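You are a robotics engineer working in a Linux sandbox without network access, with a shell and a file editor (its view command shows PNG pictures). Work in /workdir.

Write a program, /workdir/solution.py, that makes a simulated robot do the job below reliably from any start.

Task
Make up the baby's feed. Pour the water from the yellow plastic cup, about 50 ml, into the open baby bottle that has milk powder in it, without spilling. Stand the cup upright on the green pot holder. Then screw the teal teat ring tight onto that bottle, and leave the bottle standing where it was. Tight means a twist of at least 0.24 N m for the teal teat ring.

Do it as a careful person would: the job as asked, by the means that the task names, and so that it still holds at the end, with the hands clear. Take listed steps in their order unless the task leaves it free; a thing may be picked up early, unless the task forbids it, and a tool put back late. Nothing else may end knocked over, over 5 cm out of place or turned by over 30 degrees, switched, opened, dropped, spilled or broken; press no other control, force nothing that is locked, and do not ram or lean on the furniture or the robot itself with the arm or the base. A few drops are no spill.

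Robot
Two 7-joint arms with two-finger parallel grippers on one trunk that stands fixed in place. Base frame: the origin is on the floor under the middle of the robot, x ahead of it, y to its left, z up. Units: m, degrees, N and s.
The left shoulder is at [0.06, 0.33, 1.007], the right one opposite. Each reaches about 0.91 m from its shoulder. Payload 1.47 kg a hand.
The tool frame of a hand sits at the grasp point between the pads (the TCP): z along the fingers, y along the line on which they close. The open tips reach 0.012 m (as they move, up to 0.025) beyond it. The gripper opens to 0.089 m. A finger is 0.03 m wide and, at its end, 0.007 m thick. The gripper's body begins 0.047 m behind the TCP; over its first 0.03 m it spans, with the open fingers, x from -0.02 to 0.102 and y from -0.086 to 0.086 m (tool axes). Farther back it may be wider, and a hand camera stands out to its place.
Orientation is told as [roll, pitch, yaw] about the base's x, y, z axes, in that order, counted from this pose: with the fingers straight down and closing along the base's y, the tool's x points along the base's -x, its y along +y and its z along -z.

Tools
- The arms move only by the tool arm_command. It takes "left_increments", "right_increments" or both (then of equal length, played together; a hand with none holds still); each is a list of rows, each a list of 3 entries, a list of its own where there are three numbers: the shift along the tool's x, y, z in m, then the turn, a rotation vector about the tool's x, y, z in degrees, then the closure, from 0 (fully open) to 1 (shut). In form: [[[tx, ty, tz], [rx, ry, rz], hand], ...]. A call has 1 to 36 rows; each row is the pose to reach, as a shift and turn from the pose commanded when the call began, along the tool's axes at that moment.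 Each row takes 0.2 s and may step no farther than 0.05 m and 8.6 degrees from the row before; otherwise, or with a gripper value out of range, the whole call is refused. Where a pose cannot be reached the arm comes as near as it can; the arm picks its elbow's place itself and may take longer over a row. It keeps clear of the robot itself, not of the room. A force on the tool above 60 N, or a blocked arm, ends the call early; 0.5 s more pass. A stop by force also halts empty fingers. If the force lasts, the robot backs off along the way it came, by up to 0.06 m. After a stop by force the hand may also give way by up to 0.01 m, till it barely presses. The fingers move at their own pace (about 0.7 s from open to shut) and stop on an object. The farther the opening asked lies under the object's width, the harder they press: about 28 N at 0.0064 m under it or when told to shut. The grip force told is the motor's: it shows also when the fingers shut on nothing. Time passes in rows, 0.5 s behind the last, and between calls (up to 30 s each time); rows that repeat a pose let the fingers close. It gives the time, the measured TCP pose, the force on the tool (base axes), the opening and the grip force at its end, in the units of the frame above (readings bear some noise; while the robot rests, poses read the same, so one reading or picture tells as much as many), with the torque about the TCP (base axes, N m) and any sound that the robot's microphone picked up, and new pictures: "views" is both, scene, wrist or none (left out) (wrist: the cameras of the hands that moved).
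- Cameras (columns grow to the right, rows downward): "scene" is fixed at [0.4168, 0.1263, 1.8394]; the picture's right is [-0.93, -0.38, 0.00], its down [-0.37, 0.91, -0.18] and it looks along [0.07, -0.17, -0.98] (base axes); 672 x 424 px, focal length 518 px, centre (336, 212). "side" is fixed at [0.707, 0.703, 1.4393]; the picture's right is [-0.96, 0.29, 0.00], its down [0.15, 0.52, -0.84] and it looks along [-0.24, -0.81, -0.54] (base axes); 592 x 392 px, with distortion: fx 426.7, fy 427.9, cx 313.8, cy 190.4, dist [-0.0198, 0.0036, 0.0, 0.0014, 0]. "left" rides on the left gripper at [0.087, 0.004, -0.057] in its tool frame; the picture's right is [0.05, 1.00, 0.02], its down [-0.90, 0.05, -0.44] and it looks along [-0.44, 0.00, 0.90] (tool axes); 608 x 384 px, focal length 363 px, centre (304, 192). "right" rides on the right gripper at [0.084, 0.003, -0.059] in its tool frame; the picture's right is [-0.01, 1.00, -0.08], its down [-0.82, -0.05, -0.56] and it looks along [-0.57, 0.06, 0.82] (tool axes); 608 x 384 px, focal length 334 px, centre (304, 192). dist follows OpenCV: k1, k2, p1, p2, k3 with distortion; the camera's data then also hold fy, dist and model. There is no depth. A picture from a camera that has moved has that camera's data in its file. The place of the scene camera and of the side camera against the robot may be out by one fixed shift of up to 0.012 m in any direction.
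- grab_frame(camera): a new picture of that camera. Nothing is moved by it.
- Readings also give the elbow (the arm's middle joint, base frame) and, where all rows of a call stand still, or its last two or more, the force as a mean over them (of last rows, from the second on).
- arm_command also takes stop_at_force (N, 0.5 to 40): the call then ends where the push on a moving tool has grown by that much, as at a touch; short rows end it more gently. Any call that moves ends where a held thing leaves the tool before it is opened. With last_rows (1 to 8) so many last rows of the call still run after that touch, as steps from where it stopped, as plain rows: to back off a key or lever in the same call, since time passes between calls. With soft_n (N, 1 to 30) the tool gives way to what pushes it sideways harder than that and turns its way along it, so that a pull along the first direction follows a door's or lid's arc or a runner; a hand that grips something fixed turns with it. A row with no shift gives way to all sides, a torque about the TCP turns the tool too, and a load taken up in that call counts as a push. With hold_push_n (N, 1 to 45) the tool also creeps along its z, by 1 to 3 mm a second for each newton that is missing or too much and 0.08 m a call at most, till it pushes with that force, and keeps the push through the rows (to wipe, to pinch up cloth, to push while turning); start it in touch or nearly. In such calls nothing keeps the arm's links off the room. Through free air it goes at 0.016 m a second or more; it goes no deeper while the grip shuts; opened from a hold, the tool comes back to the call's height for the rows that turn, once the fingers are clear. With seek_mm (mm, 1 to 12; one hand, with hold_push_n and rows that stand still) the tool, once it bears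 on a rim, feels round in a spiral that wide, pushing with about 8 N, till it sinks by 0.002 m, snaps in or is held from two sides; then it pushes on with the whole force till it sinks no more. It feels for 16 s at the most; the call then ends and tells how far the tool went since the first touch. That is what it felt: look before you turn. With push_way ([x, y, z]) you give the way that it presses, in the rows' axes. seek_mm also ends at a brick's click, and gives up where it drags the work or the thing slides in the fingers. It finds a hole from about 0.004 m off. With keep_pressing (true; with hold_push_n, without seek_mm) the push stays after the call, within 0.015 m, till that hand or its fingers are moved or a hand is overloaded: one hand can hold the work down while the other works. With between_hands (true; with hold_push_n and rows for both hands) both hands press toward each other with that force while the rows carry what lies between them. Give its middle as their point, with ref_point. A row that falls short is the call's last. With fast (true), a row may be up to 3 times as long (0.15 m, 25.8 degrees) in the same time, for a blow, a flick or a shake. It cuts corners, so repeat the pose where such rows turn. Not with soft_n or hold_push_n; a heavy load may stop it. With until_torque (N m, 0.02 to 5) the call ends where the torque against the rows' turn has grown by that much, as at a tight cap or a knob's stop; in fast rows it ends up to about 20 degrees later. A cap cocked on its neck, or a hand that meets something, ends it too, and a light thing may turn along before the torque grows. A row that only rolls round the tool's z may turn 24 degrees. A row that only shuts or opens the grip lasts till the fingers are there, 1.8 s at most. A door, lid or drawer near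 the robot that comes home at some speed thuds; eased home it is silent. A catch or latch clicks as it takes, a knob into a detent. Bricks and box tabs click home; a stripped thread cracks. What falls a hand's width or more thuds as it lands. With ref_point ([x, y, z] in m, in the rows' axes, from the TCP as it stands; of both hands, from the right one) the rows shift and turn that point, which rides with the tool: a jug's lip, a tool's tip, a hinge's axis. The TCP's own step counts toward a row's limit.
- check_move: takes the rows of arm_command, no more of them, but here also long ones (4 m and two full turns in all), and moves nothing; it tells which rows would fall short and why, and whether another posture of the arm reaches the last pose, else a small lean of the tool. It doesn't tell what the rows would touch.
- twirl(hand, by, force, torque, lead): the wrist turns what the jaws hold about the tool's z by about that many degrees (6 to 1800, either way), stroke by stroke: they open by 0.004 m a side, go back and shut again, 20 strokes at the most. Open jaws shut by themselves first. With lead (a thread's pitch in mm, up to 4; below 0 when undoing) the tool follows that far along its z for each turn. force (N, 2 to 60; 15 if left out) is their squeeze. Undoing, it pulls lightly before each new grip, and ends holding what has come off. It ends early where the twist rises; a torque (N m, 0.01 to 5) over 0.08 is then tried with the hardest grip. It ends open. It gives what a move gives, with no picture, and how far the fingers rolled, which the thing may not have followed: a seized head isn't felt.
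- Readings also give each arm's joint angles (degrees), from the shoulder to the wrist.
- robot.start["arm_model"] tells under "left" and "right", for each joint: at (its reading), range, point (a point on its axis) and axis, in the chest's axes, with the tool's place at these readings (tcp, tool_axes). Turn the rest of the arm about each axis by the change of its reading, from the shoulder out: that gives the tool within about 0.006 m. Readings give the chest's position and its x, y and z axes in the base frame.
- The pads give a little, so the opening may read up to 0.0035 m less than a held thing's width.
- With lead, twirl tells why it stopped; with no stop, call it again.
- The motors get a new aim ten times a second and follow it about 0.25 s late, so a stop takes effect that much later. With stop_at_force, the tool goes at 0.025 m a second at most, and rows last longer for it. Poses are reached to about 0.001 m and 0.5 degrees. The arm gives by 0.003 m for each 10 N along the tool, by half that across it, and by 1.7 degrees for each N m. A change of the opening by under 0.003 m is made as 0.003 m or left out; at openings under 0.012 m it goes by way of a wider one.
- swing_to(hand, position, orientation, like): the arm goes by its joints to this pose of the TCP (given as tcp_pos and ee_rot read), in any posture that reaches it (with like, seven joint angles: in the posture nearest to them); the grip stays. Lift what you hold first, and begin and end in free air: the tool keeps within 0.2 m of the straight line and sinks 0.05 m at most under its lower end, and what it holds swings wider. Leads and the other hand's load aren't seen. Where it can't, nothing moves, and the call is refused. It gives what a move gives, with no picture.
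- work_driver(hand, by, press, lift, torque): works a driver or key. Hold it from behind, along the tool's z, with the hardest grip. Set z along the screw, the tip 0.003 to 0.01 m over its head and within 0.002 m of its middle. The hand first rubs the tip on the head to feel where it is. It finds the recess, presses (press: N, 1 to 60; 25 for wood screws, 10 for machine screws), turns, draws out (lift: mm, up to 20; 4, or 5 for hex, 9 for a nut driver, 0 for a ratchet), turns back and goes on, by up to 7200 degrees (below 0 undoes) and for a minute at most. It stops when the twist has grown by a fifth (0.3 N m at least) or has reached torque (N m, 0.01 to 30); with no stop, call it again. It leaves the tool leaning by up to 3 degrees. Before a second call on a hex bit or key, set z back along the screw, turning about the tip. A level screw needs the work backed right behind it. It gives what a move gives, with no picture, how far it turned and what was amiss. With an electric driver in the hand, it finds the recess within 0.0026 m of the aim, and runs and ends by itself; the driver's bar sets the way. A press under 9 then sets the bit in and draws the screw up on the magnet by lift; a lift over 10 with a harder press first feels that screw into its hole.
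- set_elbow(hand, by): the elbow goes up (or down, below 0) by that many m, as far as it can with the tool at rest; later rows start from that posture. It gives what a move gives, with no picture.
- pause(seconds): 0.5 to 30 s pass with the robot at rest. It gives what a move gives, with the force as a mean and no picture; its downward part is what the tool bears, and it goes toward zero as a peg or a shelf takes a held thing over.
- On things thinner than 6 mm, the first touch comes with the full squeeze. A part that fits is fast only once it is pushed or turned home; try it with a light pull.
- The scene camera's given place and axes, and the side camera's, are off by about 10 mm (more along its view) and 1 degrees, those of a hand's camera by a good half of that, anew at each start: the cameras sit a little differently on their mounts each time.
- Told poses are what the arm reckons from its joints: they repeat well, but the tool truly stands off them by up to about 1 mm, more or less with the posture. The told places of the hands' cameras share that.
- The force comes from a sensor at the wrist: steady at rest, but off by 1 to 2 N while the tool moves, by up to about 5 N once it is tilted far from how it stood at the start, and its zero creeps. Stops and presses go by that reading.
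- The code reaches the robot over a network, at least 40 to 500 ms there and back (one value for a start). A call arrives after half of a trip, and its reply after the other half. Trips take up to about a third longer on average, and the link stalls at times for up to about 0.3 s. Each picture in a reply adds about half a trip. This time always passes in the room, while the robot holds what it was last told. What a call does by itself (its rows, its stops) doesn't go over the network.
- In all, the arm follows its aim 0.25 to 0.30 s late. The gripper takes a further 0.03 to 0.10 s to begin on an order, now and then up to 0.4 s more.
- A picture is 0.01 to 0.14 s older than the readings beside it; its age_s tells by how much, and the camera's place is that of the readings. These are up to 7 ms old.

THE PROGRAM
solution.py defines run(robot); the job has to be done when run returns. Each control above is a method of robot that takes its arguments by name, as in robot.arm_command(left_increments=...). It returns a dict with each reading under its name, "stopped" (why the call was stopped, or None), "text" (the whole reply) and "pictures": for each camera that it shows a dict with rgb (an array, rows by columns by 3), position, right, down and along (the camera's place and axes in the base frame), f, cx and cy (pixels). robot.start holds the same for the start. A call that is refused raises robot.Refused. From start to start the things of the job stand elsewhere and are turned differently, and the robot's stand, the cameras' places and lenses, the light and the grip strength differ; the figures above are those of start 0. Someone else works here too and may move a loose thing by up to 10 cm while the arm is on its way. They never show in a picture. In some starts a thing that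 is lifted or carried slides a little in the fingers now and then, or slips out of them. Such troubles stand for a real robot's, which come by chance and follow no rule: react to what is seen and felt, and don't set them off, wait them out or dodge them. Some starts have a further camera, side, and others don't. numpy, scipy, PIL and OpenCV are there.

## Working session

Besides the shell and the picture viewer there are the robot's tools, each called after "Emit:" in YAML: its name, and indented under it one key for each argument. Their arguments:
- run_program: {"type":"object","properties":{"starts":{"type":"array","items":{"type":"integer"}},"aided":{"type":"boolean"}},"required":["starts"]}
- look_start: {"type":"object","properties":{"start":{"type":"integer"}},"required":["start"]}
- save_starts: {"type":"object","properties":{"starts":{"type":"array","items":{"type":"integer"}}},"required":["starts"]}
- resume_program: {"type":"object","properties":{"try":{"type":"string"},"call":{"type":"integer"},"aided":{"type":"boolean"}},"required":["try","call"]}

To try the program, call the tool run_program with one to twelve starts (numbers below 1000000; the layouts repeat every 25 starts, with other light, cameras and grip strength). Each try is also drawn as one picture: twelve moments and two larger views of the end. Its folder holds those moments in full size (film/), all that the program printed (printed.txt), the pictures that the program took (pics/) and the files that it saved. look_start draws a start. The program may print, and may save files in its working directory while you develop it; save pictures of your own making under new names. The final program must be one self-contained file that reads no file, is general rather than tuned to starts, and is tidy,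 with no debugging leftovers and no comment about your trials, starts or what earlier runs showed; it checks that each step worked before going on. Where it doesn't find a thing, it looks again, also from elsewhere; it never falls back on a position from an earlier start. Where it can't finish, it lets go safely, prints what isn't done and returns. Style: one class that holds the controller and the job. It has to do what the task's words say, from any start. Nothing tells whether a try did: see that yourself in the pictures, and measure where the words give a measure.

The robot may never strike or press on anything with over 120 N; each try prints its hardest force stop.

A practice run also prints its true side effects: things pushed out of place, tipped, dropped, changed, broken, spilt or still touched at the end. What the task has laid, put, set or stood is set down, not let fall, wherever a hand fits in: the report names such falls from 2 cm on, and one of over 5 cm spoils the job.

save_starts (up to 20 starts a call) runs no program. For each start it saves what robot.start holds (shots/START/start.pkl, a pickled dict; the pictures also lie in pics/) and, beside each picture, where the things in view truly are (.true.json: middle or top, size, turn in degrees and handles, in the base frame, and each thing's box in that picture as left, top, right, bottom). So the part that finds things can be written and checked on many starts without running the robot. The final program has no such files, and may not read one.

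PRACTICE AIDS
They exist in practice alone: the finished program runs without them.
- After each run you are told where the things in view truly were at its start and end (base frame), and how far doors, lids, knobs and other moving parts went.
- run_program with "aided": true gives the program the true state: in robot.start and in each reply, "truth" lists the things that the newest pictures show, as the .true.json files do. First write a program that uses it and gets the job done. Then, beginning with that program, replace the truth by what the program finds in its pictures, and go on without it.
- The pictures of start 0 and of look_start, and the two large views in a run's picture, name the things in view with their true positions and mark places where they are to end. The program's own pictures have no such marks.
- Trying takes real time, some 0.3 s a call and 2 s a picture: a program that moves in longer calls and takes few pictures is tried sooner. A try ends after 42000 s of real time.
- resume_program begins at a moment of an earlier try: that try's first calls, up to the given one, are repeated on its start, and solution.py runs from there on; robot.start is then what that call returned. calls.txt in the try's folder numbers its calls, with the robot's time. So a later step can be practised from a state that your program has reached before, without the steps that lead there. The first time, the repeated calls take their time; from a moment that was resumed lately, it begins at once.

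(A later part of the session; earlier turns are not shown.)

```bash
cd /workdir && cat dev/src/b_plan.py
```

```text
    # ---------------------------------------------------------------- clearance

    @staticmethod
    def gripper_spheres(opening):
        """Rows of (x, y, z, radius) in the tool frame; the first FINGER_SPHERES are the fingers."""
        half = opening / 2
        paired = [(x, half + 0.005, z, 0.007) for x in (-0.009, 0.009) for z in (0.012, -0.006)]
        paired += [(0, half + 0.009, -0.03, 0.017), (0, 0.6 * half + 0.04, -0.066, 0.021), (0, 0.028, -0.069, 0.023),
                   (0, 0.022, -0.1, 0.032), (0, 0.012, -0.14, 0.04), (0, 0.048, -0.165, 0.015)]
        single = [(0, 0, -0.069, 0.023), (-0.038, 0, -0.092, 0.018), (-0.038, 0, -0.108, 0.018),
                  (0.092, 0, -0.078, 0.02), (0.062, 0, -0.104, 0.014),
                  (0, 0, -0.19, 0.044), (0, 0, -0.23, 0.044), (0, 0, -0.27, 0.046)]
        return np.array([(x, side * y, z, radius) for x, y, z, radius in paired for side in (1, -1)] + single)

    def body(self, hand, postures, opening, load=None):
        """Centres (for each posture) and radii of spheres that cover a gripper, its load and its arm."""
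        tcp, tool, points, axes = self.forward(hand, postures)
        riding = self.gripper_spheres(opening)
        if load:
            (low, _), (high, height) = OUTLINE[load.name]
            skin = self.circles([(low, 0), (high, height / 2), (high, height)], load.foot, upright(load.dip), 8)
            riding = np.vstack([riding, np.pad(np.vstack([skin, load.foot]), ((0, 0), (0, 1)), constant_values=0.003)])
        shoulder, upper, elbow, wrist = (points[:, joint] for joint in (0, 2, 3, 4))
        forearm = axes[:, 4] * np.sign(np.sum(axes[:, 4] * (wrist - elbow), 1, keepdims=True))
        links = [(wrist, 0.048), (wrist + 0.06 * axes[:, 5], 0.048), (wrist + 0.04 * axes[:, 5] - 0.09 * forearm, 0.05),
                 (wrist - 0.17 * forearm, 0.055), (wrist - 0.25 * forearm, 0.06), (wrist - 0.33 * forearm, 0.07),
                 (elbow, 0.1), ((shoulder + upper) / 2, 0.085), (shoulder, 0.1)]
        centres = np.concatenate([tcp[:, None] + riding[:, :3] @ tool.transpose(0, 2, 1),
                                  np.stack([centre for centre, _ in links], 1)], 1)
        return centres, np.r_[riding[:, 3], [radius for _, radius in links]]

    @staticmethod
    def outside_cylinder(points, foot, radius, height):
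        out, over = distance(points, foot) - radius, points[..., 2] - foot[2] - height
        return np.where((out > 0) & (over > 0), np.hypot(out, over), np.maximum(out, over))

    def room(self, points, ignore=()):
        """Distance of points from everything that stands on the counter."""
        index = (points - [MAP_X[0], MAP_Y[0], self.top + 0.005]) / [CELL, CELL, 0.01]
        gap = ndimage.map_coordinates(self.distances, np.moveaxis(index[..., [2, 0, 1]], -1, 0), order=1, mode="nearest")
        for name in (OUTLINE.keys() & self.place.keys()) - set(ignore):
            radius, height = OUTLINE[name][1]
            if name == "bottle" and self.tight:
                height = RING_SEATED + OUTLINE["ring"][1][1]
            gap = np.minimum(gap, self.outside_cylinder(points, self.place[name], radius, height))
        return gap

    def clearance(self, hand, postures, opening, ignore=(), load=None, partner=None):
        """Least gap between an arm and its surroundings; the counter, which is known best, counts threefold."""
        centres, radii = self.body(hand, postures, opening, load)
        centres, radii = centres[:, :-2], radii[:-2]
        gap = self.room(centres, (*ignore, load.name) if load else ignore)
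        gap = np.minimum(gap, distance(centres, MAST) - 0.04)
        for side in HANDS:
            gap = np.minimum(gap, self.outside_cylinder(centres, self.shoulder(side), 0.11, 0.07))
        other = OTHER[hand]
        others, sizes = partner or self.body(other, self.posture(other), self.width(other), self.held.get(other))
        between = cdist(centres.reshape(-1, 3), others[0, FINGER_SPHERES:]) - sizes[FINGER_SPHERES:]
        gap = np.minimum(gap, between.min(1).reshape(gap.shape))
        heights = centres[..., 2] - radii - self.top
        heights[:, :FINGER_SPHERES] += 0.006
        return np.minimum(gap - radii, 3 * heights).min(1)

    # ---------------------------------------------------------------- planning

    def trace(self, hand, postures, paths, opening, **surroundings):
        """Follow a batch of paths in thought. Gives the last postures, and costs: infinite where a path can't be run."""
        paths = np.asarray(paths)
        postures = np.array(np.broadcast_to(postures, (len(paths), 7)))
        low, high = self.arms[hand]["range"].copy()
        low[1], low[3], high[3] = np.radians([-MOST_LEAN_BACK, *ELBOW_RANGE])
        steps = [paths[:, 0]]
        for leg in range(1, paths.shape[1]):
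            change = paths[:, leg] - paths[:, leg - 1]
            count = int(np.ceil(max(np.linalg.norm(change[:, :3], axis=1).max() / 0.03, np.abs(change[:, 3:]).max() / 12)))
            steps += [paths[:, leg - 1] + change * step / count for step in range(1, count + 1)]
        costs = np.zeros(len(paths))
        for poses in steps:
            alive = np.flatnonzero(np.isfinite(costs))
            if not alive.size:
                break
            reached, missing = self.inverse(hand, postures[alive], poses[alive], 3)
            stride = np.degrees(np.abs(reached - postures[alive]).max(1))
            margin = np.degrees(np.minimum(reached - low, high - reached).min(1))
            gap = self.clearance(hand, reached, opening, **surroundings)
            cost = (np.maximum([2 - gap / 0.015, 1.2 - margin / 20, stride / 20 - 1], 0) ** 2).sum(0)
            cost[(missing > 0.002) | (gap < 0.004) | (margin < 3) | (stride > 45)] = np.inf
            postures[alive], costs[alive] = reached, np.maximum(costs[alive], cost)
        return postures, costs

    def trace_carry(self, hand, posture, paths, load, partner=None):
        """As trace, with a load that counts once the first, upright leg is over."""
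        paths, opening = np.array(paths), GRIP_WIDTH[load.name]
        postures, lifting = self.trace(hand, posture, paths[:, :2], opening, ignore=[load.name], partner=partner)
        postures, costs = self.trace(hand, postures, paths[:, 1:], opening, load=load, partner=partner)
        return postures, costs + lifting / 4

    def ranked(self, costs, **columns):
        """The ways that can be run, best first. A little chance keeps a second attempt from repeating the first."""
        costs = costs + self.random.uniform(0, 0.05, len(costs))
        return [SimpleNamespace(cost=costs[index], **{name: column[index] for name, column in columns.items()})
                for index in np.argsort(costs) if np.isfinite(costs[index])]

    @staticmethod
    def best(ways, sequel, tries):
        """Of the first ways, the one that is cheapest together with the best of its sequel(way), as a list."""
        chosen = []
        for way in ways[:tries]:
            if chosen and chosen[0].cost < way.cost + 1:
                break
            rest = sequel(way)
            if rest and (not chosen or way.cost + rest[0].cost < chosen[0].cost):
                way.cost += rest[0].cost
                chosen = [way]
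        return chosen

    def retreat(self, hand, pose):
        """The path from a grasp back along the fingers and then up into free air."""
        back = shifted(pose, -STAND_OFF * axes_of(pose)[:, 2])
        bearing, reach = self.polar(hand, back)
        pull_in = max(0, reach - np.interp(pose[5], (30, 90), (0.8, 0.56)))
        return np.array([pose, back, shifted(back, max(0, self.top + HOVER - back[2]) * UP - pull_in * along(bearing))])

    def carry_path(self, hand, start, end, load, height):
        """Up till the load's foot is at a height over the counter, round the shoulder, and to over the end."""
        first, last = (shifted(pose, (self.top + height - foot_of(pose, load)[2]) * UP) for pose in (start, end))
        bearings, reaches = self.polar(hand, [first, last])
        middle = (first + last) / 2
        middle[:2] = (self.shoulder(hand) + reaches.mean() * along(bearings.mean()))[:2]
        return np.array([start, first, middle, last])

    def headings(self, hand, foot, dip):
        return self.polar(hand, foot)[0] + (np.arange(-165, 166, 15) if dip > 60 else np.arange(-105, 106, 15))

    def grasp_poses(self, hand, name, grips):
        """Poses in which a standing thing can be gripped, each with the load that it then is."""
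        foot = self.place[name]
        for dip, height, short in grips:
            for heading in self.headings(hand, foot, dip):
                pose = np.r_[foot + height * UP - short * along(heading), heading, 0, dip]
                yield pose, load_of(name, foot, pose)

    def righting_poses(self, hand):
        """Poses across a lying ring, each with the load at a dip that tips the ring far enough to settle upright."""
        axis, radius = self.ring_axis, OUTLINE["ring"][0][0]
        band = self.place["ring"] + RING_BAND * axis
        bearing = self.polar(hand, band)[0]
        tilt, azimuth = np.degrees([np.arccos(axis[2]), np.arctan2(axis[1], axis[0])])
        for dip in RIGHTING_DIPS:
            last = np.clip(dip + np.sign(90 - dip) * tilt, min(RIGHTING_DIPS), max(RIGHTING_DIPS))
            lean = np.radians(tilt - abs(last - dip))
            pose = np.r_[band, bearing + wrap(azimuth + 180 * (dip < 90) - bearing), 0, dip]
            foot = BAND_IN_HAND - upright(last) * (radius * np.sin(lean) + RING_BAND * np.cos(lean))
            yield shifted(pose, -axes_of(pose) @ BAND_IN_HAND), SimpleNamespace(name="ring", foot=foot, dip=last)

    def ways_to_grasp(self, hand, name, grips, partner=None):
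        paths, seeds, loads = [], [], []
        lying = name == "ring" and self.ring_axis is not UP
        for pose, load in self.righting_poses(hand) if lying else self.grasp_poses(hand, name, grips):
            bearing = self.polar(hand, pose[:3] - 0.25 * axes_of(pose)[:, 2])[0]
            for wrist in [(0, 90, INWARD[hand] * (bearing - pose[3]))] if lying or pose[5] > 60 else WRIST_SEEDS:
                paths.append(self.retreat(hand, pose))
                seeds.append(np.radians([INWARD[hand] * bearing, 20, 0, 90, *wrist]))
                loads.append(load)
        paths = np.array(paths)
        postures, _ = self.inverse(hand, np.array(seeds), paths[:, 0], 25)
        distinct = np.unique(np.c_[paths[:, 0], np.round(postures[:, 4] / 1.5)], axis=0, return_index=True)[1]
        paths, postures = paths[distinct], postures[distinct]
        entries, costs = self.trace(hand, postures, paths, APPROACH_OPENING[name], ignore=[name], partner=partner)
        costs += entries ** 2 @ [0, 0, 0.15, 0, 0.04, 0, 0.02]
        return self.ranked(costs, hand=[hand] * len(paths), path=paths[:, ::-1], entry=entries, posture=postures,
                           load=[loads[index] for index in distinct])

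    def ways_to_stand(self, hand, pose, posture, load, foot):
        """Ways to carry a load to a place and leave it there; the bottle if possible turned as it was at first."""
        unturned = pose[3] - self.bottle_turn
        options = list(itertools.product([unturned, *self.headings(hand, foot, load.dip)], CARRY_HEIGHTS))
        ends = [standing_pose(load, foot, heading) for heading, _ in options]
        paths = [self.carry_path(hand, pose, end, load, height) for end, (_, height) in zip(ends, options)]
        postures, costs = self.trace_carry(hand, posture, paths, load)
        leaving = [np.vstack([path[-1], self.retreat(hand, end)]) for path, end in zip(paths, ends)]
        costs += self.trace(hand, postures, leaving, APPROACH_OPENING[load.name], ignore=[load.name])[1]
        headings, heights = np.transpose(options)
        costs += 5 * heights + np.abs(headings - pose[3]) / 400
        if load.name == "bottle":
            costs += np.minimum(3 + 5 * self.tight, ((headings - unturned) / 15) ** 2)
        return self.ranked(costs, path=paths)

    def pouring_pose(self, load, heading, side, height, tilt):
        """The cup starts upright beside the bottle, at a height, and its lip sinks over the mouth as it tilts."""
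        radius, tall = OUTLINE["cup"][1]
        lip = load.foot + tall * upright(load.dip) + [0, side * radius, 0]
        over = np.interp(tilt, (0, 40, FLOW_TILT, 66, 80),
                         (height + tall - LIP_HEIGHT, 0.035, LIP_OVER + 0.008, LIP_OVER + 0.003, LIP_OVER))
        back = np.interp(tilt, (0, 40, FLOW_TILT), (0.06, 0.02, LIP_BACK))
        pose = np.r_[self.place["bottle"] + (LIP_HEIGHT + over) * UP + back * along(heading + side * 90),
                     heading, side * tilt, load.dip]
        return shifted(pose, -axes_of(pose) @ lip)

    def ways_to_pour(self, hand, pose, posture, load):
        options = list(itertools.product(self.headings(hand, self.place["bottle"], load.dip), (1, -1), CARRY_HEIGHTS))
        tilting = [[self.pouring_pose(load, *option, tilt) for tilt in (0, 20, 40, FLOW_TILT, 80, FULL_TILT)]
                   for option in options]
        paths = [self.carry_path(hand, pose, poses[0], load, option[2]) for poses, option in zip(tilting, options)]
        postures, costs = self.trace_carry(hand, posture, paths, load)
        costs += self.trace(hand, postures, tilting, GRIP_WIDTH["cup"], load=load, ignore=["bottle"])[1]
        costs += [4 * height + abs(heading - pose[3]) / 400 for heading, _, height in options]
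        return self.ranked(costs, path=paths, posture=postures, option=options)

    def ways_to_cap(self, hand, pose, posture, load, holder_heading, partner=None):
        """Ways to bring the ring over the held bottle, with room for the strokes and the camera away from the holder."""
        foot = self.place["bottle"]
        bearing = self.polar(hand, foot)[0]
        paths, strokes, costs = [], [], []
        gates = [np.zeros(3)] + [0.1 * along(holder_heading + turn) for turn in range(-90, 91, 45)]
        for offset, gate, height in itertools.product((-10, 0, 10), gates, (0.015, 0.045, 0.12, 0.2)):
            end = standing_pose(load, foot + RING_HOME * UP, bearing + wrap(holder_heading - bearing) + offset)
            over = shifted(end, (0.12 - RING_HOME) * UP)
            path = self.carry_path(hand, pose, shifted(end, gate), load, height)
            paths.append(np.vstack([path, shifted(path[-1], max(0, 0.12 - height) * UP), over]))
            strokes.append([over] + [end + [0, 0, 0, turn, 0, 0] for turn in (0, STROKE / 2, -STROKE / 2)])
            costs.append(10 * height + 3 * np.linalg.norm(gate) + distance(pose, path[-1]))
        postures, carrying = self.trace_carry(hand, posture, paths, load, partner)
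        _, turning = self.trace(hand, postures, strokes, RING_LOOSE, ignore=["ring", "bottle"], partner=partner)
        return self.ranked(costs + carrying + turning / 2, path=paths)

    def plan_pouring(self):
        """The best grasp of the cup from which it can be poured and then stood on the pot holder, or None."""
        def pour_and_stand(grasp):
            pours = self.ways_to_pour(grasp.hand, grasp.path[-1], grasp.posture, grasp.load)
            return self.best(pours, lambda pour: self.ways_to_stand(
                grasp.hand, pour.path[-1], pour.posture, grasp.load, self.place["mat"]), 3)

        return self.best_grasp("cup", [self.place["bottle"], self.place["mat"]], pour_and_stand)

    def plan_shift(self, name, foot):
        return self.best_grasp(name, [foot], lambda grasp: self.ways_to_stand(
            grasp.hand, grasp.path[-1], grasp.posture, grasp.load, foot))

    def best_grasp(self, name, goals, sequel):
        hands = [hand for hand in HANDS if self.polar(hand, [self.place[name], *goals])[1].max() < REACH]
        ways = [way for hand in hands for way in self.best(self.ways_to_grasp(hand, name, GRIPS[name]), sequel, 6)]
        return min(ways, key=lambda way: way.cost, default=None)

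    def ways_to_fetch_ring(self, hand, holder_heading, partner=None):
        return self.best(self.ways_to_grasp(hand, "ring", GRIPS["ring"][:1], partner), lambda grasp: self.ways_to_cap(
            hand, grasp.path[-1], grasp.posture, grasp.load, holder_heading, partner), 3)

    def plan_capping(self):
        """The best grasp to steady the bottle while the other hand fetches the ring and screws it on, or None."""
        def fetch_ring(hold):
            holder = self.body(hold.hand, hold.posture, GRIP_WIDTH["bottle"])
            return self.ways_to_fetch_ring(OTHER[hold.hand], hold.path[-1, 3], holder)

        things = [self.place["bottle"], self.place["ring"]]
        hands = [hand for hand in HANDS if self.polar(OTHER[hand], things)[1].max() < REACH_FROM_ABOVE]
        ways = [way for hand in hands
                for way in self.best(self.ways_to_grasp(hand, "bottle", STEADYING_GRIPS), fetch_ring, 4)]
        return min(ways, key=lambda way: way.cost, default=None)

    def free_spots(self, name):
        """Places on the bare counter with room for a thing, first those that are roomy, near it and handy."""
        spots = self.grid(CELL, self.top)[::4, ::4][self.from_edge[::4, ::4] > 0.06]
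        room = self.room(spots, [name])
        near, far = np.sort([self.polar(hand, spots)[1] for hand in HANDS], 0)
        costs = (distance(spots, self.place[name]) - 4 * np.minimum(room, 0.11)
                 + 3 * np.maximum([near - 0.6, far - 0.72, 0.55 - far], 0).sum(0))
        costs[room < 0.055] = np.inf
        while np.isfinite(costs.min()):
            spot = spots[costs.argmin()]
            yield spot
            costs[distance(spots, spot) < 0.06] = np.inf

    def cost_if(self, plan, **places):
        """What a plan would cost if things stood at these places."""
        actual, self.place = self.place, {**self.place, **places}
        way = plan()
        self.place = actual
        return way.cost if way else np.inf

    def handier_spot(self, name, cost_at, cost_now):
        """A spot to which it pays to shift a thing, by cost_at(spot), or None."""
        chosen, lowest = None, cost_now - SHIFT_COST
        for spot in itertools.islice(self.free_spots(name), 8):
            if lowest < EASY_COST:
                break
            cost = cost_at(spot)
            if cost < lowest:
                cost += self.cost_if(lambda: self.plan_shift(name, spot)) / 2
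            if cost < lowest:
                chosen, lowest = spot, cost - 1
        return chosen
```

```bash
cd /workdir && cat dev/src/c_vision.py
```

```text
    # ---------------------------------------------------------------- pictures

    def look(self, camera, learn_cast=False):
        return self.view_of(camera, self.robot.grab_frame(camera=camera)["pictures"][camera], learn_cast)

    def view_of(self, camera, picture, learn_cast):
        """A picture without its colour cast, with the camera's data and a mask of what the robot leaves in sight."""
        rgb, f, cx, cy = picture["rgb"], picture["f"], picture["cx"], picture["cy"]
        if picture.get("dist") is not None:
            lens = np.array([[f, 0, cx], [0, picture.get("fy", f), cy], [0, 0, 1.0]])
            rgb = cv2.undistort(rgb, lens, np.array(picture["dist"]), None, np.array([[f, 0, cx], [0, f, cy], lens[2]]))
        rgb = rgb.astype(np.float32)
        view = {"camera": camera, "origin": np.array(picture["position"]), "f": f, "centre": np.array([cx, cy]) - 0.5,
                "axes": np.stack([picture["right"], picture["down"], picture["along"]], 1),
                "light": np.log(rgb.mean(2) + 15).astype(np.float16)}
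        view["clear"] = self.not_robot(view)
        smooth = cv2.GaussianBlur(rgb, (0, 0), 0.8) + 4
        if learn_cast:
            tints = np.log(smooth[view["clear"] > 0][::7])
            tints -= tints.mean(1, keepdims=True)
            cast = np.zeros(3)
            for radius in (0.3, 0.15, 0.1):
                cast = np.median(np.vstack([tints[np.linalg.norm(tints - cast, axis=1) < radius], cast]), 0)
            self.casts[camera].append(cast)
        smooth /= np.exp(np.median(self.casts[camera], 0))
        view["white"] = np.log(smooth.min(2) + 15).astype(np.float16)
        view["hsv"] = cv2.cvtColor(smooth, cv2.COLOR_RGB2HSV).astype(np.float16)
        return view

    def not_robot(self, view):
        clear, camera = np.ones(view["light"].shape, np.uint8), view["camera"]
        if camera in HANDS and self.holder("cup") != camera:
            pose, half = self.measured(camera), self.width(camera) / 2
            tip = 0.033 - 0.38 * half
            finger = np.array(list(itertools.product((-0.019, 0.019), (half - 0.002, half + 0.018), (-0.03, tip))))
            for side in (1, -1):
                clear *= 1 - self.covered(view, finger * [1, side, 1] @ axes_of(pose).T + pose[:3])
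        if camera not in HANDS:
            for hand in HANDS:
                centres, radii = self.body(hand, self.posture(hand), self.width(hand))
                sizes = view["f"] * radii / np.linalg.norm(centres[0] - view["origin"], axis=1)
                for (column, row), size in zip(self.project(view, centres[0]), sizes):
                    cv2.circle(clear, (int(column), int(row)), int(size) + 3, 0, -1)
        return clear

    def camera_pose(self, view, mount=None):
        correction = (mount or self.mount)[view["camera"]]
        return (view["origin"] + view["axes"] @ correction[:3],
                view["axes"] @ Rotation.from_rotvec(correction[3:]).as_matrix())

    def project(self, view, points):
        origin, axes = self.camera_pose(view)
        seen = (np.asarray(points) - origin) @ axes
        return seen[..., :2] / np.maximum(seen[..., 2:], 1e-3) * view["f"] + view["centre"]

    def back_project(self, view, pixels, level, mount=None):
        origin, axes = self.camera_pose(view, mount)
        rays = (pixels - view["centre"]) / view["f"] @ axes[:, :2].T + axes[:, 2]
        return origin + rays * (level - origin[2]) / rays[..., 2:]

    def covered(self, view, points):
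        """Mask of the convex body that these points span."""
        hull = cv2.convexHull(np.clip(self.project(view, points), -5000, 5000).round().astype(np.int32))
        return cv2.fillConvexPoly(np.zeros(view["light"].shape, np.uint8), hull, 1)

    def sample(self, view, image, points):
        """What an image of that view shows at a two-dimensional array of points; zero outside it."""
        pixels = self.project(view, points).astype(np.float32)
        return cv2.remap(image.astype(np.float32), pixels[..., 0], pixels[..., 1], cv2.INTER_LINEAR)

    def flatten(self, view, image, grid):
        """As sample, for a level grid."""
        origin, axes = self.camera_pose(view)
        plane = axes.T @ np.c_[grid[0, 1] - grid[0, 0], grid[1, 0] - grid[0, 0], grid[0, 0] - origin]
        plane[:2] = view["f"] * plane[:2] + np.outer(view["centre"], plane[2])
        return cv2.warpPerspective(np.float32(image), plane, grid.shape[1::-1],
                                   flags=cv2.INTER_LINEAR | cv2.WARP_INVERSE_MAP)

    @staticmethod
    def grid(cell, level, x_range=MAP_X, y_range=MAP_Y):
        return np.stack(np.broadcast_arrays(np.arange(*x_range, cell)[:, None], np.arange(*y_range, cell), level), -1)

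    @staticmethod
    def coloured(view, name, strictness=1.0):
        least, most, pale, deep, brightness = COLOUR[name]
        return cv2.inRange(np.float32(view["hsv"]), (least, pale * strictness, brightness), (most, deep, 999)) > 0

    def texture(self, view, grid, cell, usable):
        """The fine pattern of a view laid on a level grid, and where it is valid."""
        valid = self.flatten(view, cv2.erode(view["clear"] & usable, np.ones((7, 7))), grid) > 0.99
        light, weight = self.flatten(view, view["light"], grid) * valid, np.float32(valid)
        fine, broad = (cv2.GaussianBlur(light, (0, 0), sigma) / (cv2.GaussianBlur(weight, (0, 0), sigma) + 1e-6)
                       for sigma in (0.0012 / cell, 0.006 / cell))
        return np.tanh((fine - broad) / 0.05) * weight, valid

    # ---------------------------------------------------------------- the counter

    @staticmethod
    def peak(scores):
        """Offset of a clear correlation peak from the middle, in cells, or None."""
        row, column = np.unravel_index(scores.argmax(), scores.shape)
        if scores[row, column] < 0.55 or min(row, column) == 0 or max(row, column) == len(scores) - 1:
            return None
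        near = scores[row - 1:row + 2, column - 1:column + 2]
        slope = np.array([near[2, 1] - near[0, 1], near[1, 2] - near[1, 0]]) / 2
        mixed = (near[2, 2] + near[0, 0] - near[0, 2] - near[2, 0]) / 4
        curve = 2 * near[1, 1] * np.eye(2) - [[near[2, 1] + near[0, 1], mixed], [mixed, near[1, 2] + near[1, 0]]]
        flat, sharp = np.linalg.eigvalsh(curve)
        return np.array([row, column]) - len(scores) // 2 + np.linalg.solve(curve, slope) if flat > 0.3 * sharp else None

    def matches(self, views, cell, half, reach):
        """Pixels at which pairs of views show the same patches of the counter's pattern."""
        grid, edge, stride = self.grid(cell, self.top), half + reach, int(0.045 / cell)
        patterns, whole = [], []
        for view in views:
            pattern, valid = self.texture(view, grid, cell, view["hsv"][..., 1] < 0.22)
            patterns.append(np.uint8(128 + 127 * pattern))
            whole.append(cv2.blur(np.float32(valid), (2 * half + 1,) * 2)[edge:-edge:stride, edge:-edge:stride] > 0.97)
        for a, b in itertools.combinations(range(len(views)), 2):
            pairs = []
            for row, column in np.argwhere(whole[a] & whole[b]) * stride + edge:
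                patch = patterns[a][row - half:row + half + 1, column - half:column + half + 1]
                area = patterns[b][row - edge:row + edge + 1, column - edge:column + edge + 1]
                offset = self.peak(cv2.matchTemplate(area, patch, cv2.TM_CCOEFF_NORMED))
                if offset is not None:
                    pairs.append([grid[row, column], grid[row, column] + np.r_[offset * cell, 0]])
            if pairs:
                first, second = np.transpose(pairs, (1, 0, 2))
                yield views[a], self.project(views[a], first), views[b], self.project(views[b], second)

    def calibrate(self, views):
        """Find the counter's height and how each camera truly sits, so that all views agree on the pattern."""
        def disagreement(values, matches, spread):
            level, mount = values[0], dict(zip(CAMERAS, values[1:].reshape(3, 6)))
            gaps = [self.back_project(a, in_a, level, mount) - self.back_project(b, in_b, level, mount)
                    for a, in_a, b, in_b in matches]
            return np.r_[np.vstack(gaps)[:, :2].ravel(), values[1:] * spread / 0.02]

        for cell, half, reach, spread in ((0.003, 12, 16, 0.004), (0.0015, 16, 5, 0.0005)):
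            matches = list(self.matches(views, cell, half, reach))
            if len(matches) < len(views):
                raise RuntimeError("the views of the counter do not match")
            values = least_squares(disagreement, np.hstack([self.top] + [self.mount[camera] for camera in CAMERAS]),
                                   args=(matches, spread), loss="cauchy", f_scale=spread, max_nfev=25).x
            self.top, self.mount = values[0], dict(zip(CAMERAS, values[1:].reshape(3, 6)))

    def surface_masks(self, views, grid, cell, counter):
        """For each view, the cells of a level grid at which it shows the same pattern as the other views."""
        def blur(image, sigma=0.007):
            return cv2.GaussianBlur(image, (0, 0), sigma / cell)

        patterns, bright = np.zeros((len(views),) + grid.shape[:2], np.float16), 0
        valid, agreement = np.zeros(patterns.shape, bool), np.ones_like(patterns)
        for index, view in enumerate(views):
            pattern, valid[index] = self.texture(view, grid, cell, view["hsv"][..., 1] < (0.22 if counter else 2))
            patterns[index] = pattern / np.sqrt(blur(pattern ** 2, 0.004) + 1e-3)
            bright += valid[index] & (self.flatten(view, view["light"], grid) > np.median(view["light"]) + 0.5)
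        if counter:
            valid &= cv2.dilate(opened(bright > 0.7 * valid.sum(0), 4), disc(3)) == 0
            patterns *= valid

        def weighted(index):
            return patterns[index] * np.clip(np.float32(agreement[index]), 0.1, 1) ** 2

        for _ in range(2):
            total = sum(map(weighted, range(len(views))))
            for index, pattern in enumerate(map(np.float32, patterns)):
                rest = (total - weighted(index)) * valid[index]
                agreement[index] = blur(pattern * rest) / np.sqrt(blur(pattern ** 2) * blur(rest ** 2) + 1e-4) * valid[index]
        masks = []
        for agreed in agreement > 0.6:
            _, labels, stats, _ = cv2.connectedComponentsWithStats(opened(agreed, 3))
            large = stats[:, cv2.CC_STAT_AREA] * cell ** 2 > (0.08 if counter else 0.06) ** 2
            masks.append((large[labels] & (labels > 0)).astype(np.uint8))
        return masks

    def map_obstacles(self, views, middle):
        """Space is free where some view looks through it on the counter or on a flat thing; the rest is in the way."""
        heights, cells = np.arange(0, MAP_HEIGHT, 0.01) + 0.005, self.grid(CELL, self.top)[..., :2]
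        free = np.zeros((len(heights),) + cells.shape[:2], np.uint8)
        for level in (MAT_HEIGHT, 0):
            grid = self.grid(CELL / 2, self.top + level)
            masks = self.surface_masks(views, grid, CELL / 2, level == 0)
            for view, mask in zip(views, masks):
                if level:
                    mask |= opened(self.flatten(view, self.coloured(view, "mat") * view["clear"], grid) > 0.5, 4)
                origin = self.camera_pose(view)[0]
                for index in np.flatnonzero(heights > level):
                    stretch = (origin[2] - self.top - level) / (origin[2] - self.top - heights[index])
                    at = ((origin[:2] + (cells - origin[:2]) * stretch - cells[0, 0]) * 2 / CELL).astype(np.float32)
                    free[index] |= cv2.remap(mask, at[..., 1], at[..., 0], cv2.INTER_NEAREST)
        labels, _ = ndimage.label(np.any(masks, 0)[::2, ::2] & (distance(cells, middle) < 0.55))
        bare = cells[labels == 1 + np.argmax(np.bincount(labels.ravel())[1:])]
        normals = along(np.arange(-70, 70, 0.5))[:, :2]
        depths = normals @ bare.T
        edges = np.percentile(depths, 0.3, axis=1)
        front = np.argmax((depths < edges[:, None] + 0.02).sum(1))
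        self.from_edge = cells @ normals[front] - edges[front]

        for name in OUTLINE.keys() & self.place.keys():
            free[:, distance(cells, self.place[name]) < OUTLINE[name][1][0] + 0.022] = 1
        self.distances = np.ones((len(heights) + 12,) + cells.shape[:2], np.float32)
        support = (self.from_edge > 0.03).astype(np.uint8)
        for index in range(len(heights)):
            support = opened(support & (free[index] == 0) & (self.from_edge > 0), 1)
            aside = cv2.distanceTransform(1 - support, cv2.DIST_L2, cv2.DIST_MASK_PRECISE) * CELL
            for layer, gaps in enumerate(self.distances):
                np.minimum(gaps, np.hypot(aside, 0.01 * max(0, layer - index - 1)), out=gaps)
            support = cv2.dilate(support, disc(1))

    # ---------------------------------------------------------------- finding things

    def votes(self, views, images, grid):
        """Mean of one image per view over the views that show each point of a grid."""
        clear = [self.flatten(view, view["clear"], grid) for view in views]
        total = sum(self.flatten(view, image, grid) * weight for view, image, weight in zip(views, images, clear))
        return total / (sum(clear) + 0.05 * len(views))

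    def marks(self, views, name, level, count):
        """The places at which the views best agree on a patch of the thing's colour and size."""
        heights, inner, outer = MARK[name]
        core, gap = disc(round(inner / CELL)), round(outer / CELL)
        surround = disc(gap + 3) - np.pad(disc(gap), 3)
        masks = [self.coloured(view, name) for view in views]
        layers = [self.votes(views, masks, self.grid(CELL, level + height)) for height in heights]
        scores = np.min([cv2.filter2D(votes, -1, core / core.sum()) - cv2.filter2D(votes, -1, surround / surround.sum())
                         for votes in layers], 0)
        cells = self.grid(CELL, level)
        for _ in range(count):
            row, column = np.unravel_index(scores.argmax(), scores.shape)
            self.score = scores[row, column]
            if scores[row, column] < 0.22:
                return
            yield cells[row, column]
            cv2.circle(scores, (int(column), int(row)), gap, 0, -1)

    @staticmethod
    def circles(outline, foot=0.0, axis=UP, count=72):
        """Points on a body of revolution that stands on a foot, along an axis."""
        first = np.cross(axis, np.eye(3)[np.argmin(np.abs(axis))])
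        first /= np.linalg.norm(first)
        spokes = along(np.arange(count) * 360 / count) @ [first, np.cross(axis, first), axis]
        return np.vstack([radius * spokes + height * axis for radius, height in outline]) + foot

    def edge_pixels(self, view, name, foot, axis, slack):
        """Pixels on the outer edge of the thing's colour near where it is expected, except where it is cut off."""
        (low_radius, low), *_, (high_radius, high) = PAINTED[name]
        widened = ((low_radius + slack, low - slack), (high_radius + slack, high + slack))
        region = self.covered(view, self.circles(widened, foot, axis)) * view["clear"]
        if name == "ring":
            region *= 1 - self.covered(view, self.circles(TEAT, foot, axis))
        chroma = np.float32(view["hsv"][..., 1]) * view["hsv"][..., 2] * region * self.coloured(view, name, 0.72)
        patch = opened(chroma > np.maximum(0.45 * cv2.dilate(chroma, disc(3)), 0.08 * chroma.max()), 2)
        if patch.sum() < max(60, 0.1 * region.sum()):
            return np.zeros((0, 2))
        pixels = np.vstack(cv2.findContours(patch, cv2.RETR_EXTERNAL, cv2.CHAIN_APPROX_NONE)[0])[:, 0]
        columns, rows = pixels.T
        down, right = np.gradient(cv2.GaussianBlur(patch.astype(np.float32), (0, 0), 1.5))
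        spokes = pixels - self.project(view, foot + high * axis / 2)
        outer = right[rows, columns] * spokes[:, 0] + down[rows, columns] * spokes[:, 1] < -0.1 * np.hypot(*spokes.T)
        pixels = pixels[outer & (cv2.erode(region, disc(3), borderValue=0)[rows, columns] > 0)]
        return pixels[::max(3, len(pixels) // 80)]

    def fit_outline(self, views, name, stance, priors, least_share=0.45):
        """Values for which the foot and axis stance(values) give the thing's outline in the views, or None."""
        def outside(values):
            points = self.circles(PAINTED[name], *stance(values))
            return np.hstack([(pixels @ ways - (self.project(view, points) @ ways).max(0)).max(1) / tolerance
                              for view, pixels, tolerance in zip(views, edges, tolerances) if len(pixels)])

        def misfit(values, scale):
            gaps = outside(values) / scale
            return np.r_[gaps / np.sqrt(1 + gaps ** 2 / 4), values / priors]

        def narrowing(values, scales):
            for scale in scales:
                fit = least_squares(misfit, values, args=(scale,), x_scale=priors, max_nfev=25, ftol=1e-5)
                values = fit.x
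            return fit

        ways, values = along(np.arange(0, 360, 3.0))[:, :2].T, np.zeros(len(priors))
        tolerances = [0.5 + 0.0004 * view["f"] / np.linalg.norm(stance(values)[0] - view["origin"]) for view in views]
        for slack, schedules in ((0.015, ((1,), (8, 3, 1))), (0.006, ((1,),))):
            edges = [self.edge_pixels(view, name, *stance(values), slack) for view in views]
            if sum(map(len, edges)) < 15:
                return None
            values = min((narrowing(values, scales) for scales in schedules), key=lambda fit: fit.cost).x
        self.quality = np.mean(np.abs(outside(values)) < 2)
        self.bias = np.median(outside(values))
        return values if self.quality > least_share else None

    def fit_standing(self, views, name, near, axis=UP):
        shift = self.fit_outline(views, name, lambda values: (near + np.r_[values, 0], axis), np.array([0.05, 0.05]))
        return None if shift is None else near + np.r_[shift, 0]

    def find_stray_ring(self, views):
        """The foot of a ring that has fallen and may lie on its side or on something, or None. Sets its axis."""
        def stance(values):
            axis = Rotation.from_rotvec(values[3:]).apply(guess)
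            return middle + values[:3] - 0.009 * axis, axis

        guesses = np.vstack([UP, along(np.arange(0, 360, 15)) * np.sin(2.0) + UP * np.cos(2.0)])
        teat = [(view["white"] > np.median(view["white"]) + 0.3) & ~self.coloured(view, "ring") for view in views]
        for near in self.marks(views, "ring", self.top + 0.016, 3):
            middle = near + 0.008 * UP
            scores = 0
            for view, mask in zip(views, teat):
                scores += self.sample(view, mask, middle + guesses[:, None] * [[0.016], [0.022], [0.028]]).sum(1)
            for guess in (guesses[1 + scores[1:].argmax()], UP):
                values = self.fit_outline(views, "ring", stance, np.array([0.05, 0.05, 0.01, 0.3, 0.3, 0.3]), 0.7)
                if values is not None:
                    foot, axis = stance(values)
                    self.ring_axis = UP if axis[2] > 0.97 else axis
                    return foot
        return None

    def lip_scores(self, views, feet):
        """How well the views show the white lip of a bottle that stands on each of these feet."""
        total, count = 0, 0.05 * len(views)
        for view in views:
            rings = [feet[:, None] + self.circles([(radius, LIP_HEIGHT)], count=24)
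                     for radius in (LIP_INSIDE - 0.002, (LIP_INSIDE + LIP_OUTSIDE) / 2, LIP_OUTSIDE + 0.002)]
            inside, lip, outside = (self.sample(view, view["white"], ring) for ring in rings)
            clear = self.sample(view, cv2.erode(view["clear"], disc(5), borderValue=0), rings[1])
            total += (clear * (np.tanh((lip - inside) / 0.3) + np.tanh((lip - outside) / 0.3)) / 2).mean(1)
            count += clear.mean(1)
        return total / np.maximum(count, 0.8)

    def fit_bottle(self, views, near, reach=0.02):
        """The open bottle's place within reach of a guess, and its score."""
        for cell, reach in ((0.001, reach), (0.0002, 0.002)):
            feet = (near + self.grid(cell, 0, (-reach, reach), (-reach, reach))).reshape(-1, 3)
            scores = self.lip_scores(views, feet)
            near = feet[scores > scores.max() - 0.002].mean(0) if cell < 0.001 else feet[scores.argmax()]
        self.quality = scores.max()
        return near, scores.max()

    def fit_mat(self, views):
        """The middle of the square pot holder's top, or None."""
        grid = self.grid(CELL / 2, self.top + MAT_HEIGHT)
        green = opened(self.votes(views, [self.coloured(view, "mat") for view in views], grid) > 0.35, 5)
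        outlines = cv2.findContours(green, cv2.RETR_EXTERNAL, cv2.CHAIN_APPROX_SIMPLE)[0]
        if not outlines:
            return None
        (column, row), sides, _ = cv2.minAreaRect(max(outlines, key=cv2.contourArea))
        square = min(sides) * CELL / 2 > 0.12 and max(sides) < 1.15 * min(sides)
        return grid[0, 0] + np.array([row, column, 0]) * CELL / 2 if square else None

    def ring_height(self):
        """Where the foot of a ring on the bottle is, over the bottle's foot."""
        return RING_HOME if self.tight else max(RING_HOME, RING_SEATED - THREAD_LEAD * self.ring_turn / 360)

    def fit_capped(self, views, near):
        """The place, near a guess, of a bottle with the ring on its neck, or None."""
        foot = near + self.ring_height() * UP
        shift = self.fit_outline(views, "ring", lambda values: (foot + values, UP), np.array([0.05, 0.05, 0.002]))
        return None if shift is None else near + np.r_[shift[:2], 0]

    def find_capped(self, views):
        fits = (self.fit_capped(views, np.r_[near[:2], self.top])
                for near in self.marks(views, "ring", self.top + self.ring_height(), 3))
        return next((place for place in fits if place is not None), None)

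    def refit(self, views, name, near):
        """Where the views show a thing standing close to a place, or None."""
        if name == "mat":
            return self.fit_mat(views)
        if name != "bottle":
            return self.fit_standing(views, name, near, self.ring_axis if name == "ring" else UP)
        if self.capped:
            return self.fit_capped(views, near)
        place, score = self.fit_bottle(views, near)
        return place if score > 0.25 else None

    def over_mat(self, place, reach=0.09):
        return "mat" in self.place and distance(place, self.place["mat"]) < reach

    def find(self, views, name):
        """Where the views show a thing standing, or None."""
        if name == "mat":
            return self.fit_mat(views)
        if name == "jar":
            return next(self.marks(views, name, self.top, 1), None)
        if name == "bottle" and self.capped:
            return self.find_capped(views)
        if name == "ring" and self.capped:
            return self.place["bottle"] + self.ring_height() * UP
        if name == "bottle":
            fits = [self.fit_bottle(views, near, 0.012) for near in self.marks(views, name, self.top, 5)]
            place, score = max(fits, key=lambda fit: fit[1], default=(None, 0))
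            self.score = np.array(sorted(fit[1] * 100 for fit in fits)[-2:])
            return place if score > 0.3 else None
        fits = (self.fit_standing(views, name, near + MAT_HEIGHT * UP * self.over_mat(near))
                for near in self.marks(views, name, self.top, 3))
        return next((place for place in fits if place is not None), None)
```

```bash
cd /workdir && cat dev/src/d_motion.py
```

```text
    # ---------------------------------------------------------------- motion

    def follow(self, hand, poses, **options):
        """Run poses as rows. True if a stop that the options ask for ended them; any other stop is an error."""
        for first in range(0, len(poses), MOST_ROWS):
            chunk, start = np.array(poses[first:first + MOST_ROWS]), self.aim[hand]
            shifts = (chunk[:, :3] - start[:3]) @ axes_of(start)
            turns = Rotation.from_matrix(axes_of(start).T @ axes_of(chunk)).as_rotvec(degrees=True)
            rows = [[shift, turn, 1 - self.opening[hand] / OPEN] for shift, turn in zip(shifts.tolist(), turns.tolist())]
            self.readings = self.robot.arm_command(**{hand + "_increments": rows}, **options)
            stopped = self.readings["stopped"]
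            short = np.linalg.norm(self.measured(hand)[:3] - chunk[-1, :3]) > 0.01
            self.aim[hand] = self.measured(hand, chunk[-1]) if stopped or short else chunk[-1]
            self.check_load(hand)
            if stopped and options:
                return True
            if stopped or short:
                raise RuntimeError(f"the {hand} arm did not get there: {stopped or 'it fell short'}")
        return False

    def move(self, hand, waypoints, speed=0.2, spin=35, **options):
        """Go straight from waypoint to waypoint, easing in and out."""
        start, poses = self.aim[hand].copy(), []
        start[3] = waypoints[0][3] + wrap(start[3] - waypoints[0][3])
        for end in waypoints:
            change = end - start
            seconds = 1.5 * max(np.linalg.norm(change[:3]) / speed, np.abs(change[3:]).sum() / spin)
            count = int(np.ceil(seconds / ROW_SECONDS))
            poses += [start + change * share ** 2 * (3 - 2 * share) for share in np.linspace(0, 1, count + 1)[1:]]
            start = end
        return self.follow(hand, poses, **options)

    def grip(self, hand, opening):
        self.opening[hand] = opening
        self.follow(hand, [self.aim[hand]])

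    def squeeze(self, hand, name):
        self.grip(hand, GRIP_WIDTH[name] - SQUEEZE)
        if not self.gripping(hand, name):
            self.readings = self.robot.pause(seconds=0.7)
        if not self.gripping(hand, name):
            raise RuntimeError(f"the {hand} fingers closed to {self.width(hand):.3f} m, which is not the {name}")

    def gripping(self, hand, name):
        return GRIP_RANGE[name][0] < self.width(hand) < GRIP_RANGE[name][1]

    def check_load(self, hand):
        if hand in self.held and not self.gripping(hand, self.held[hand].name):
            self.astride[hand] = self.held.pop(hand).name
            raise RuntimeError(f"the {self.astride[hand]} slipped out of the {hand} hand")

    def touch_down(self, hand, level, early=0.006, beyond=0.025):
        """Lower the TCP till it bears on something at about that level. An early touch has to repeat itself."""
        last = np.inf
        for _ in range(4):
            lowest = shifted(self.aim[hand], (level - beyond - self.aim[hand][2]) * UP)
            count = int((self.aim[hand][2] - lowest[2]) / 0.002) + 1
            if not self.follow(hand, np.linspace(self.aim[hand], lowest, count + 1)[1:], stop_at_force=TOUCH_FORCE):
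                raise RuntimeError(f"the {hand} hand felt nothing under its load")
            if self.aim[hand][2] < level + early or last - self.aim[hand][2] < 0.0015:
                return
            last = self.aim[hand][2]

    def swing(self, hand, posture, stride=80):
        """Go to a posture by the joints, in stages short enough to keep the arm on that very way."""
        start = self.posture(hand)
        count = int(np.ceil(np.degrees(np.abs(posture - start).max()) / stride - 0.01))
        for stage in np.linspace(start, posture, count + 1)[1:]:
            (tcp,), (tool,), _, _ = self.forward(hand, stage)
            angles = Rotation.from_matrix(tool @ FINGERS_DOWN).as_euler("xyz", degrees=True)
            self.readings = self.robot.swing_to(hand=hand, position=tcp.tolist(), orientation=angles.tolist(),
                                                like=np.degrees(stage).tolist())
            self.aim[hand] = self.measured(hand) if self.readings["stopped"] else pose_of(tcp, tool)
            if self.readings["stopped"]:
                raise RuntimeError(f"the {hand} arm was stopped: {self.readings['stopped']}")

    def routes(self, hand, goal):
        """Clear ways for an empty hand to a posture, straight or through raised postures, best first."""
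        start = self.posture(hand)
        raised = [np.r_[base[0], lean, 0, PARKED[3], wrist] for base in (start, goal) for lean in (PARKED[1], 0)
                  for wrist in (start[4:], goal[4:], PARKED[4:])]
        vias = [[]] + [[via] for via in raised] + [list(pair) for pair in itertools.product(raised[:6], raised[6:])]
        costs = []
        for via in vias:
            stops = np.array([start, *via, goal])
            postures = np.linspace(stops[:-1], stops[1:], 25).reshape(-1, 7)
            gaps = self.clearance(hand, postures, OPEN)
            rising = self.forward(hand, postures)[1][:, 2, 2].max()
            cost = np.abs(np.diff(stops, axis=0)).max(1).sum() + 0.3 * len(via) + 10 * max(0, rising)
            clear = gaps.min() >= min(0.03, gaps[0] - 0.003, gaps[-1] - 0.003)
            costs.append(cost + 100 * max(0, 0.07 - gaps.min()) if clear else np.inf)
        return self.ranked(np.array(costs), via=vias)

    def travel(self, hand, goal):
        for stride in (80, 50, 35):
            routes = self.routes(hand, goal)
            try:
                for posture in [*routes[0].via, goal] if routes else []:
                    self.swing(hand, posture, stride)
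            except self.robot.Refused:
                continue
            if np.degrees(np.abs(self.posture(hand) - goal).max()) < 25:
                return
        raise RuntimeError(f"the {hand} arm found no clear way")
```

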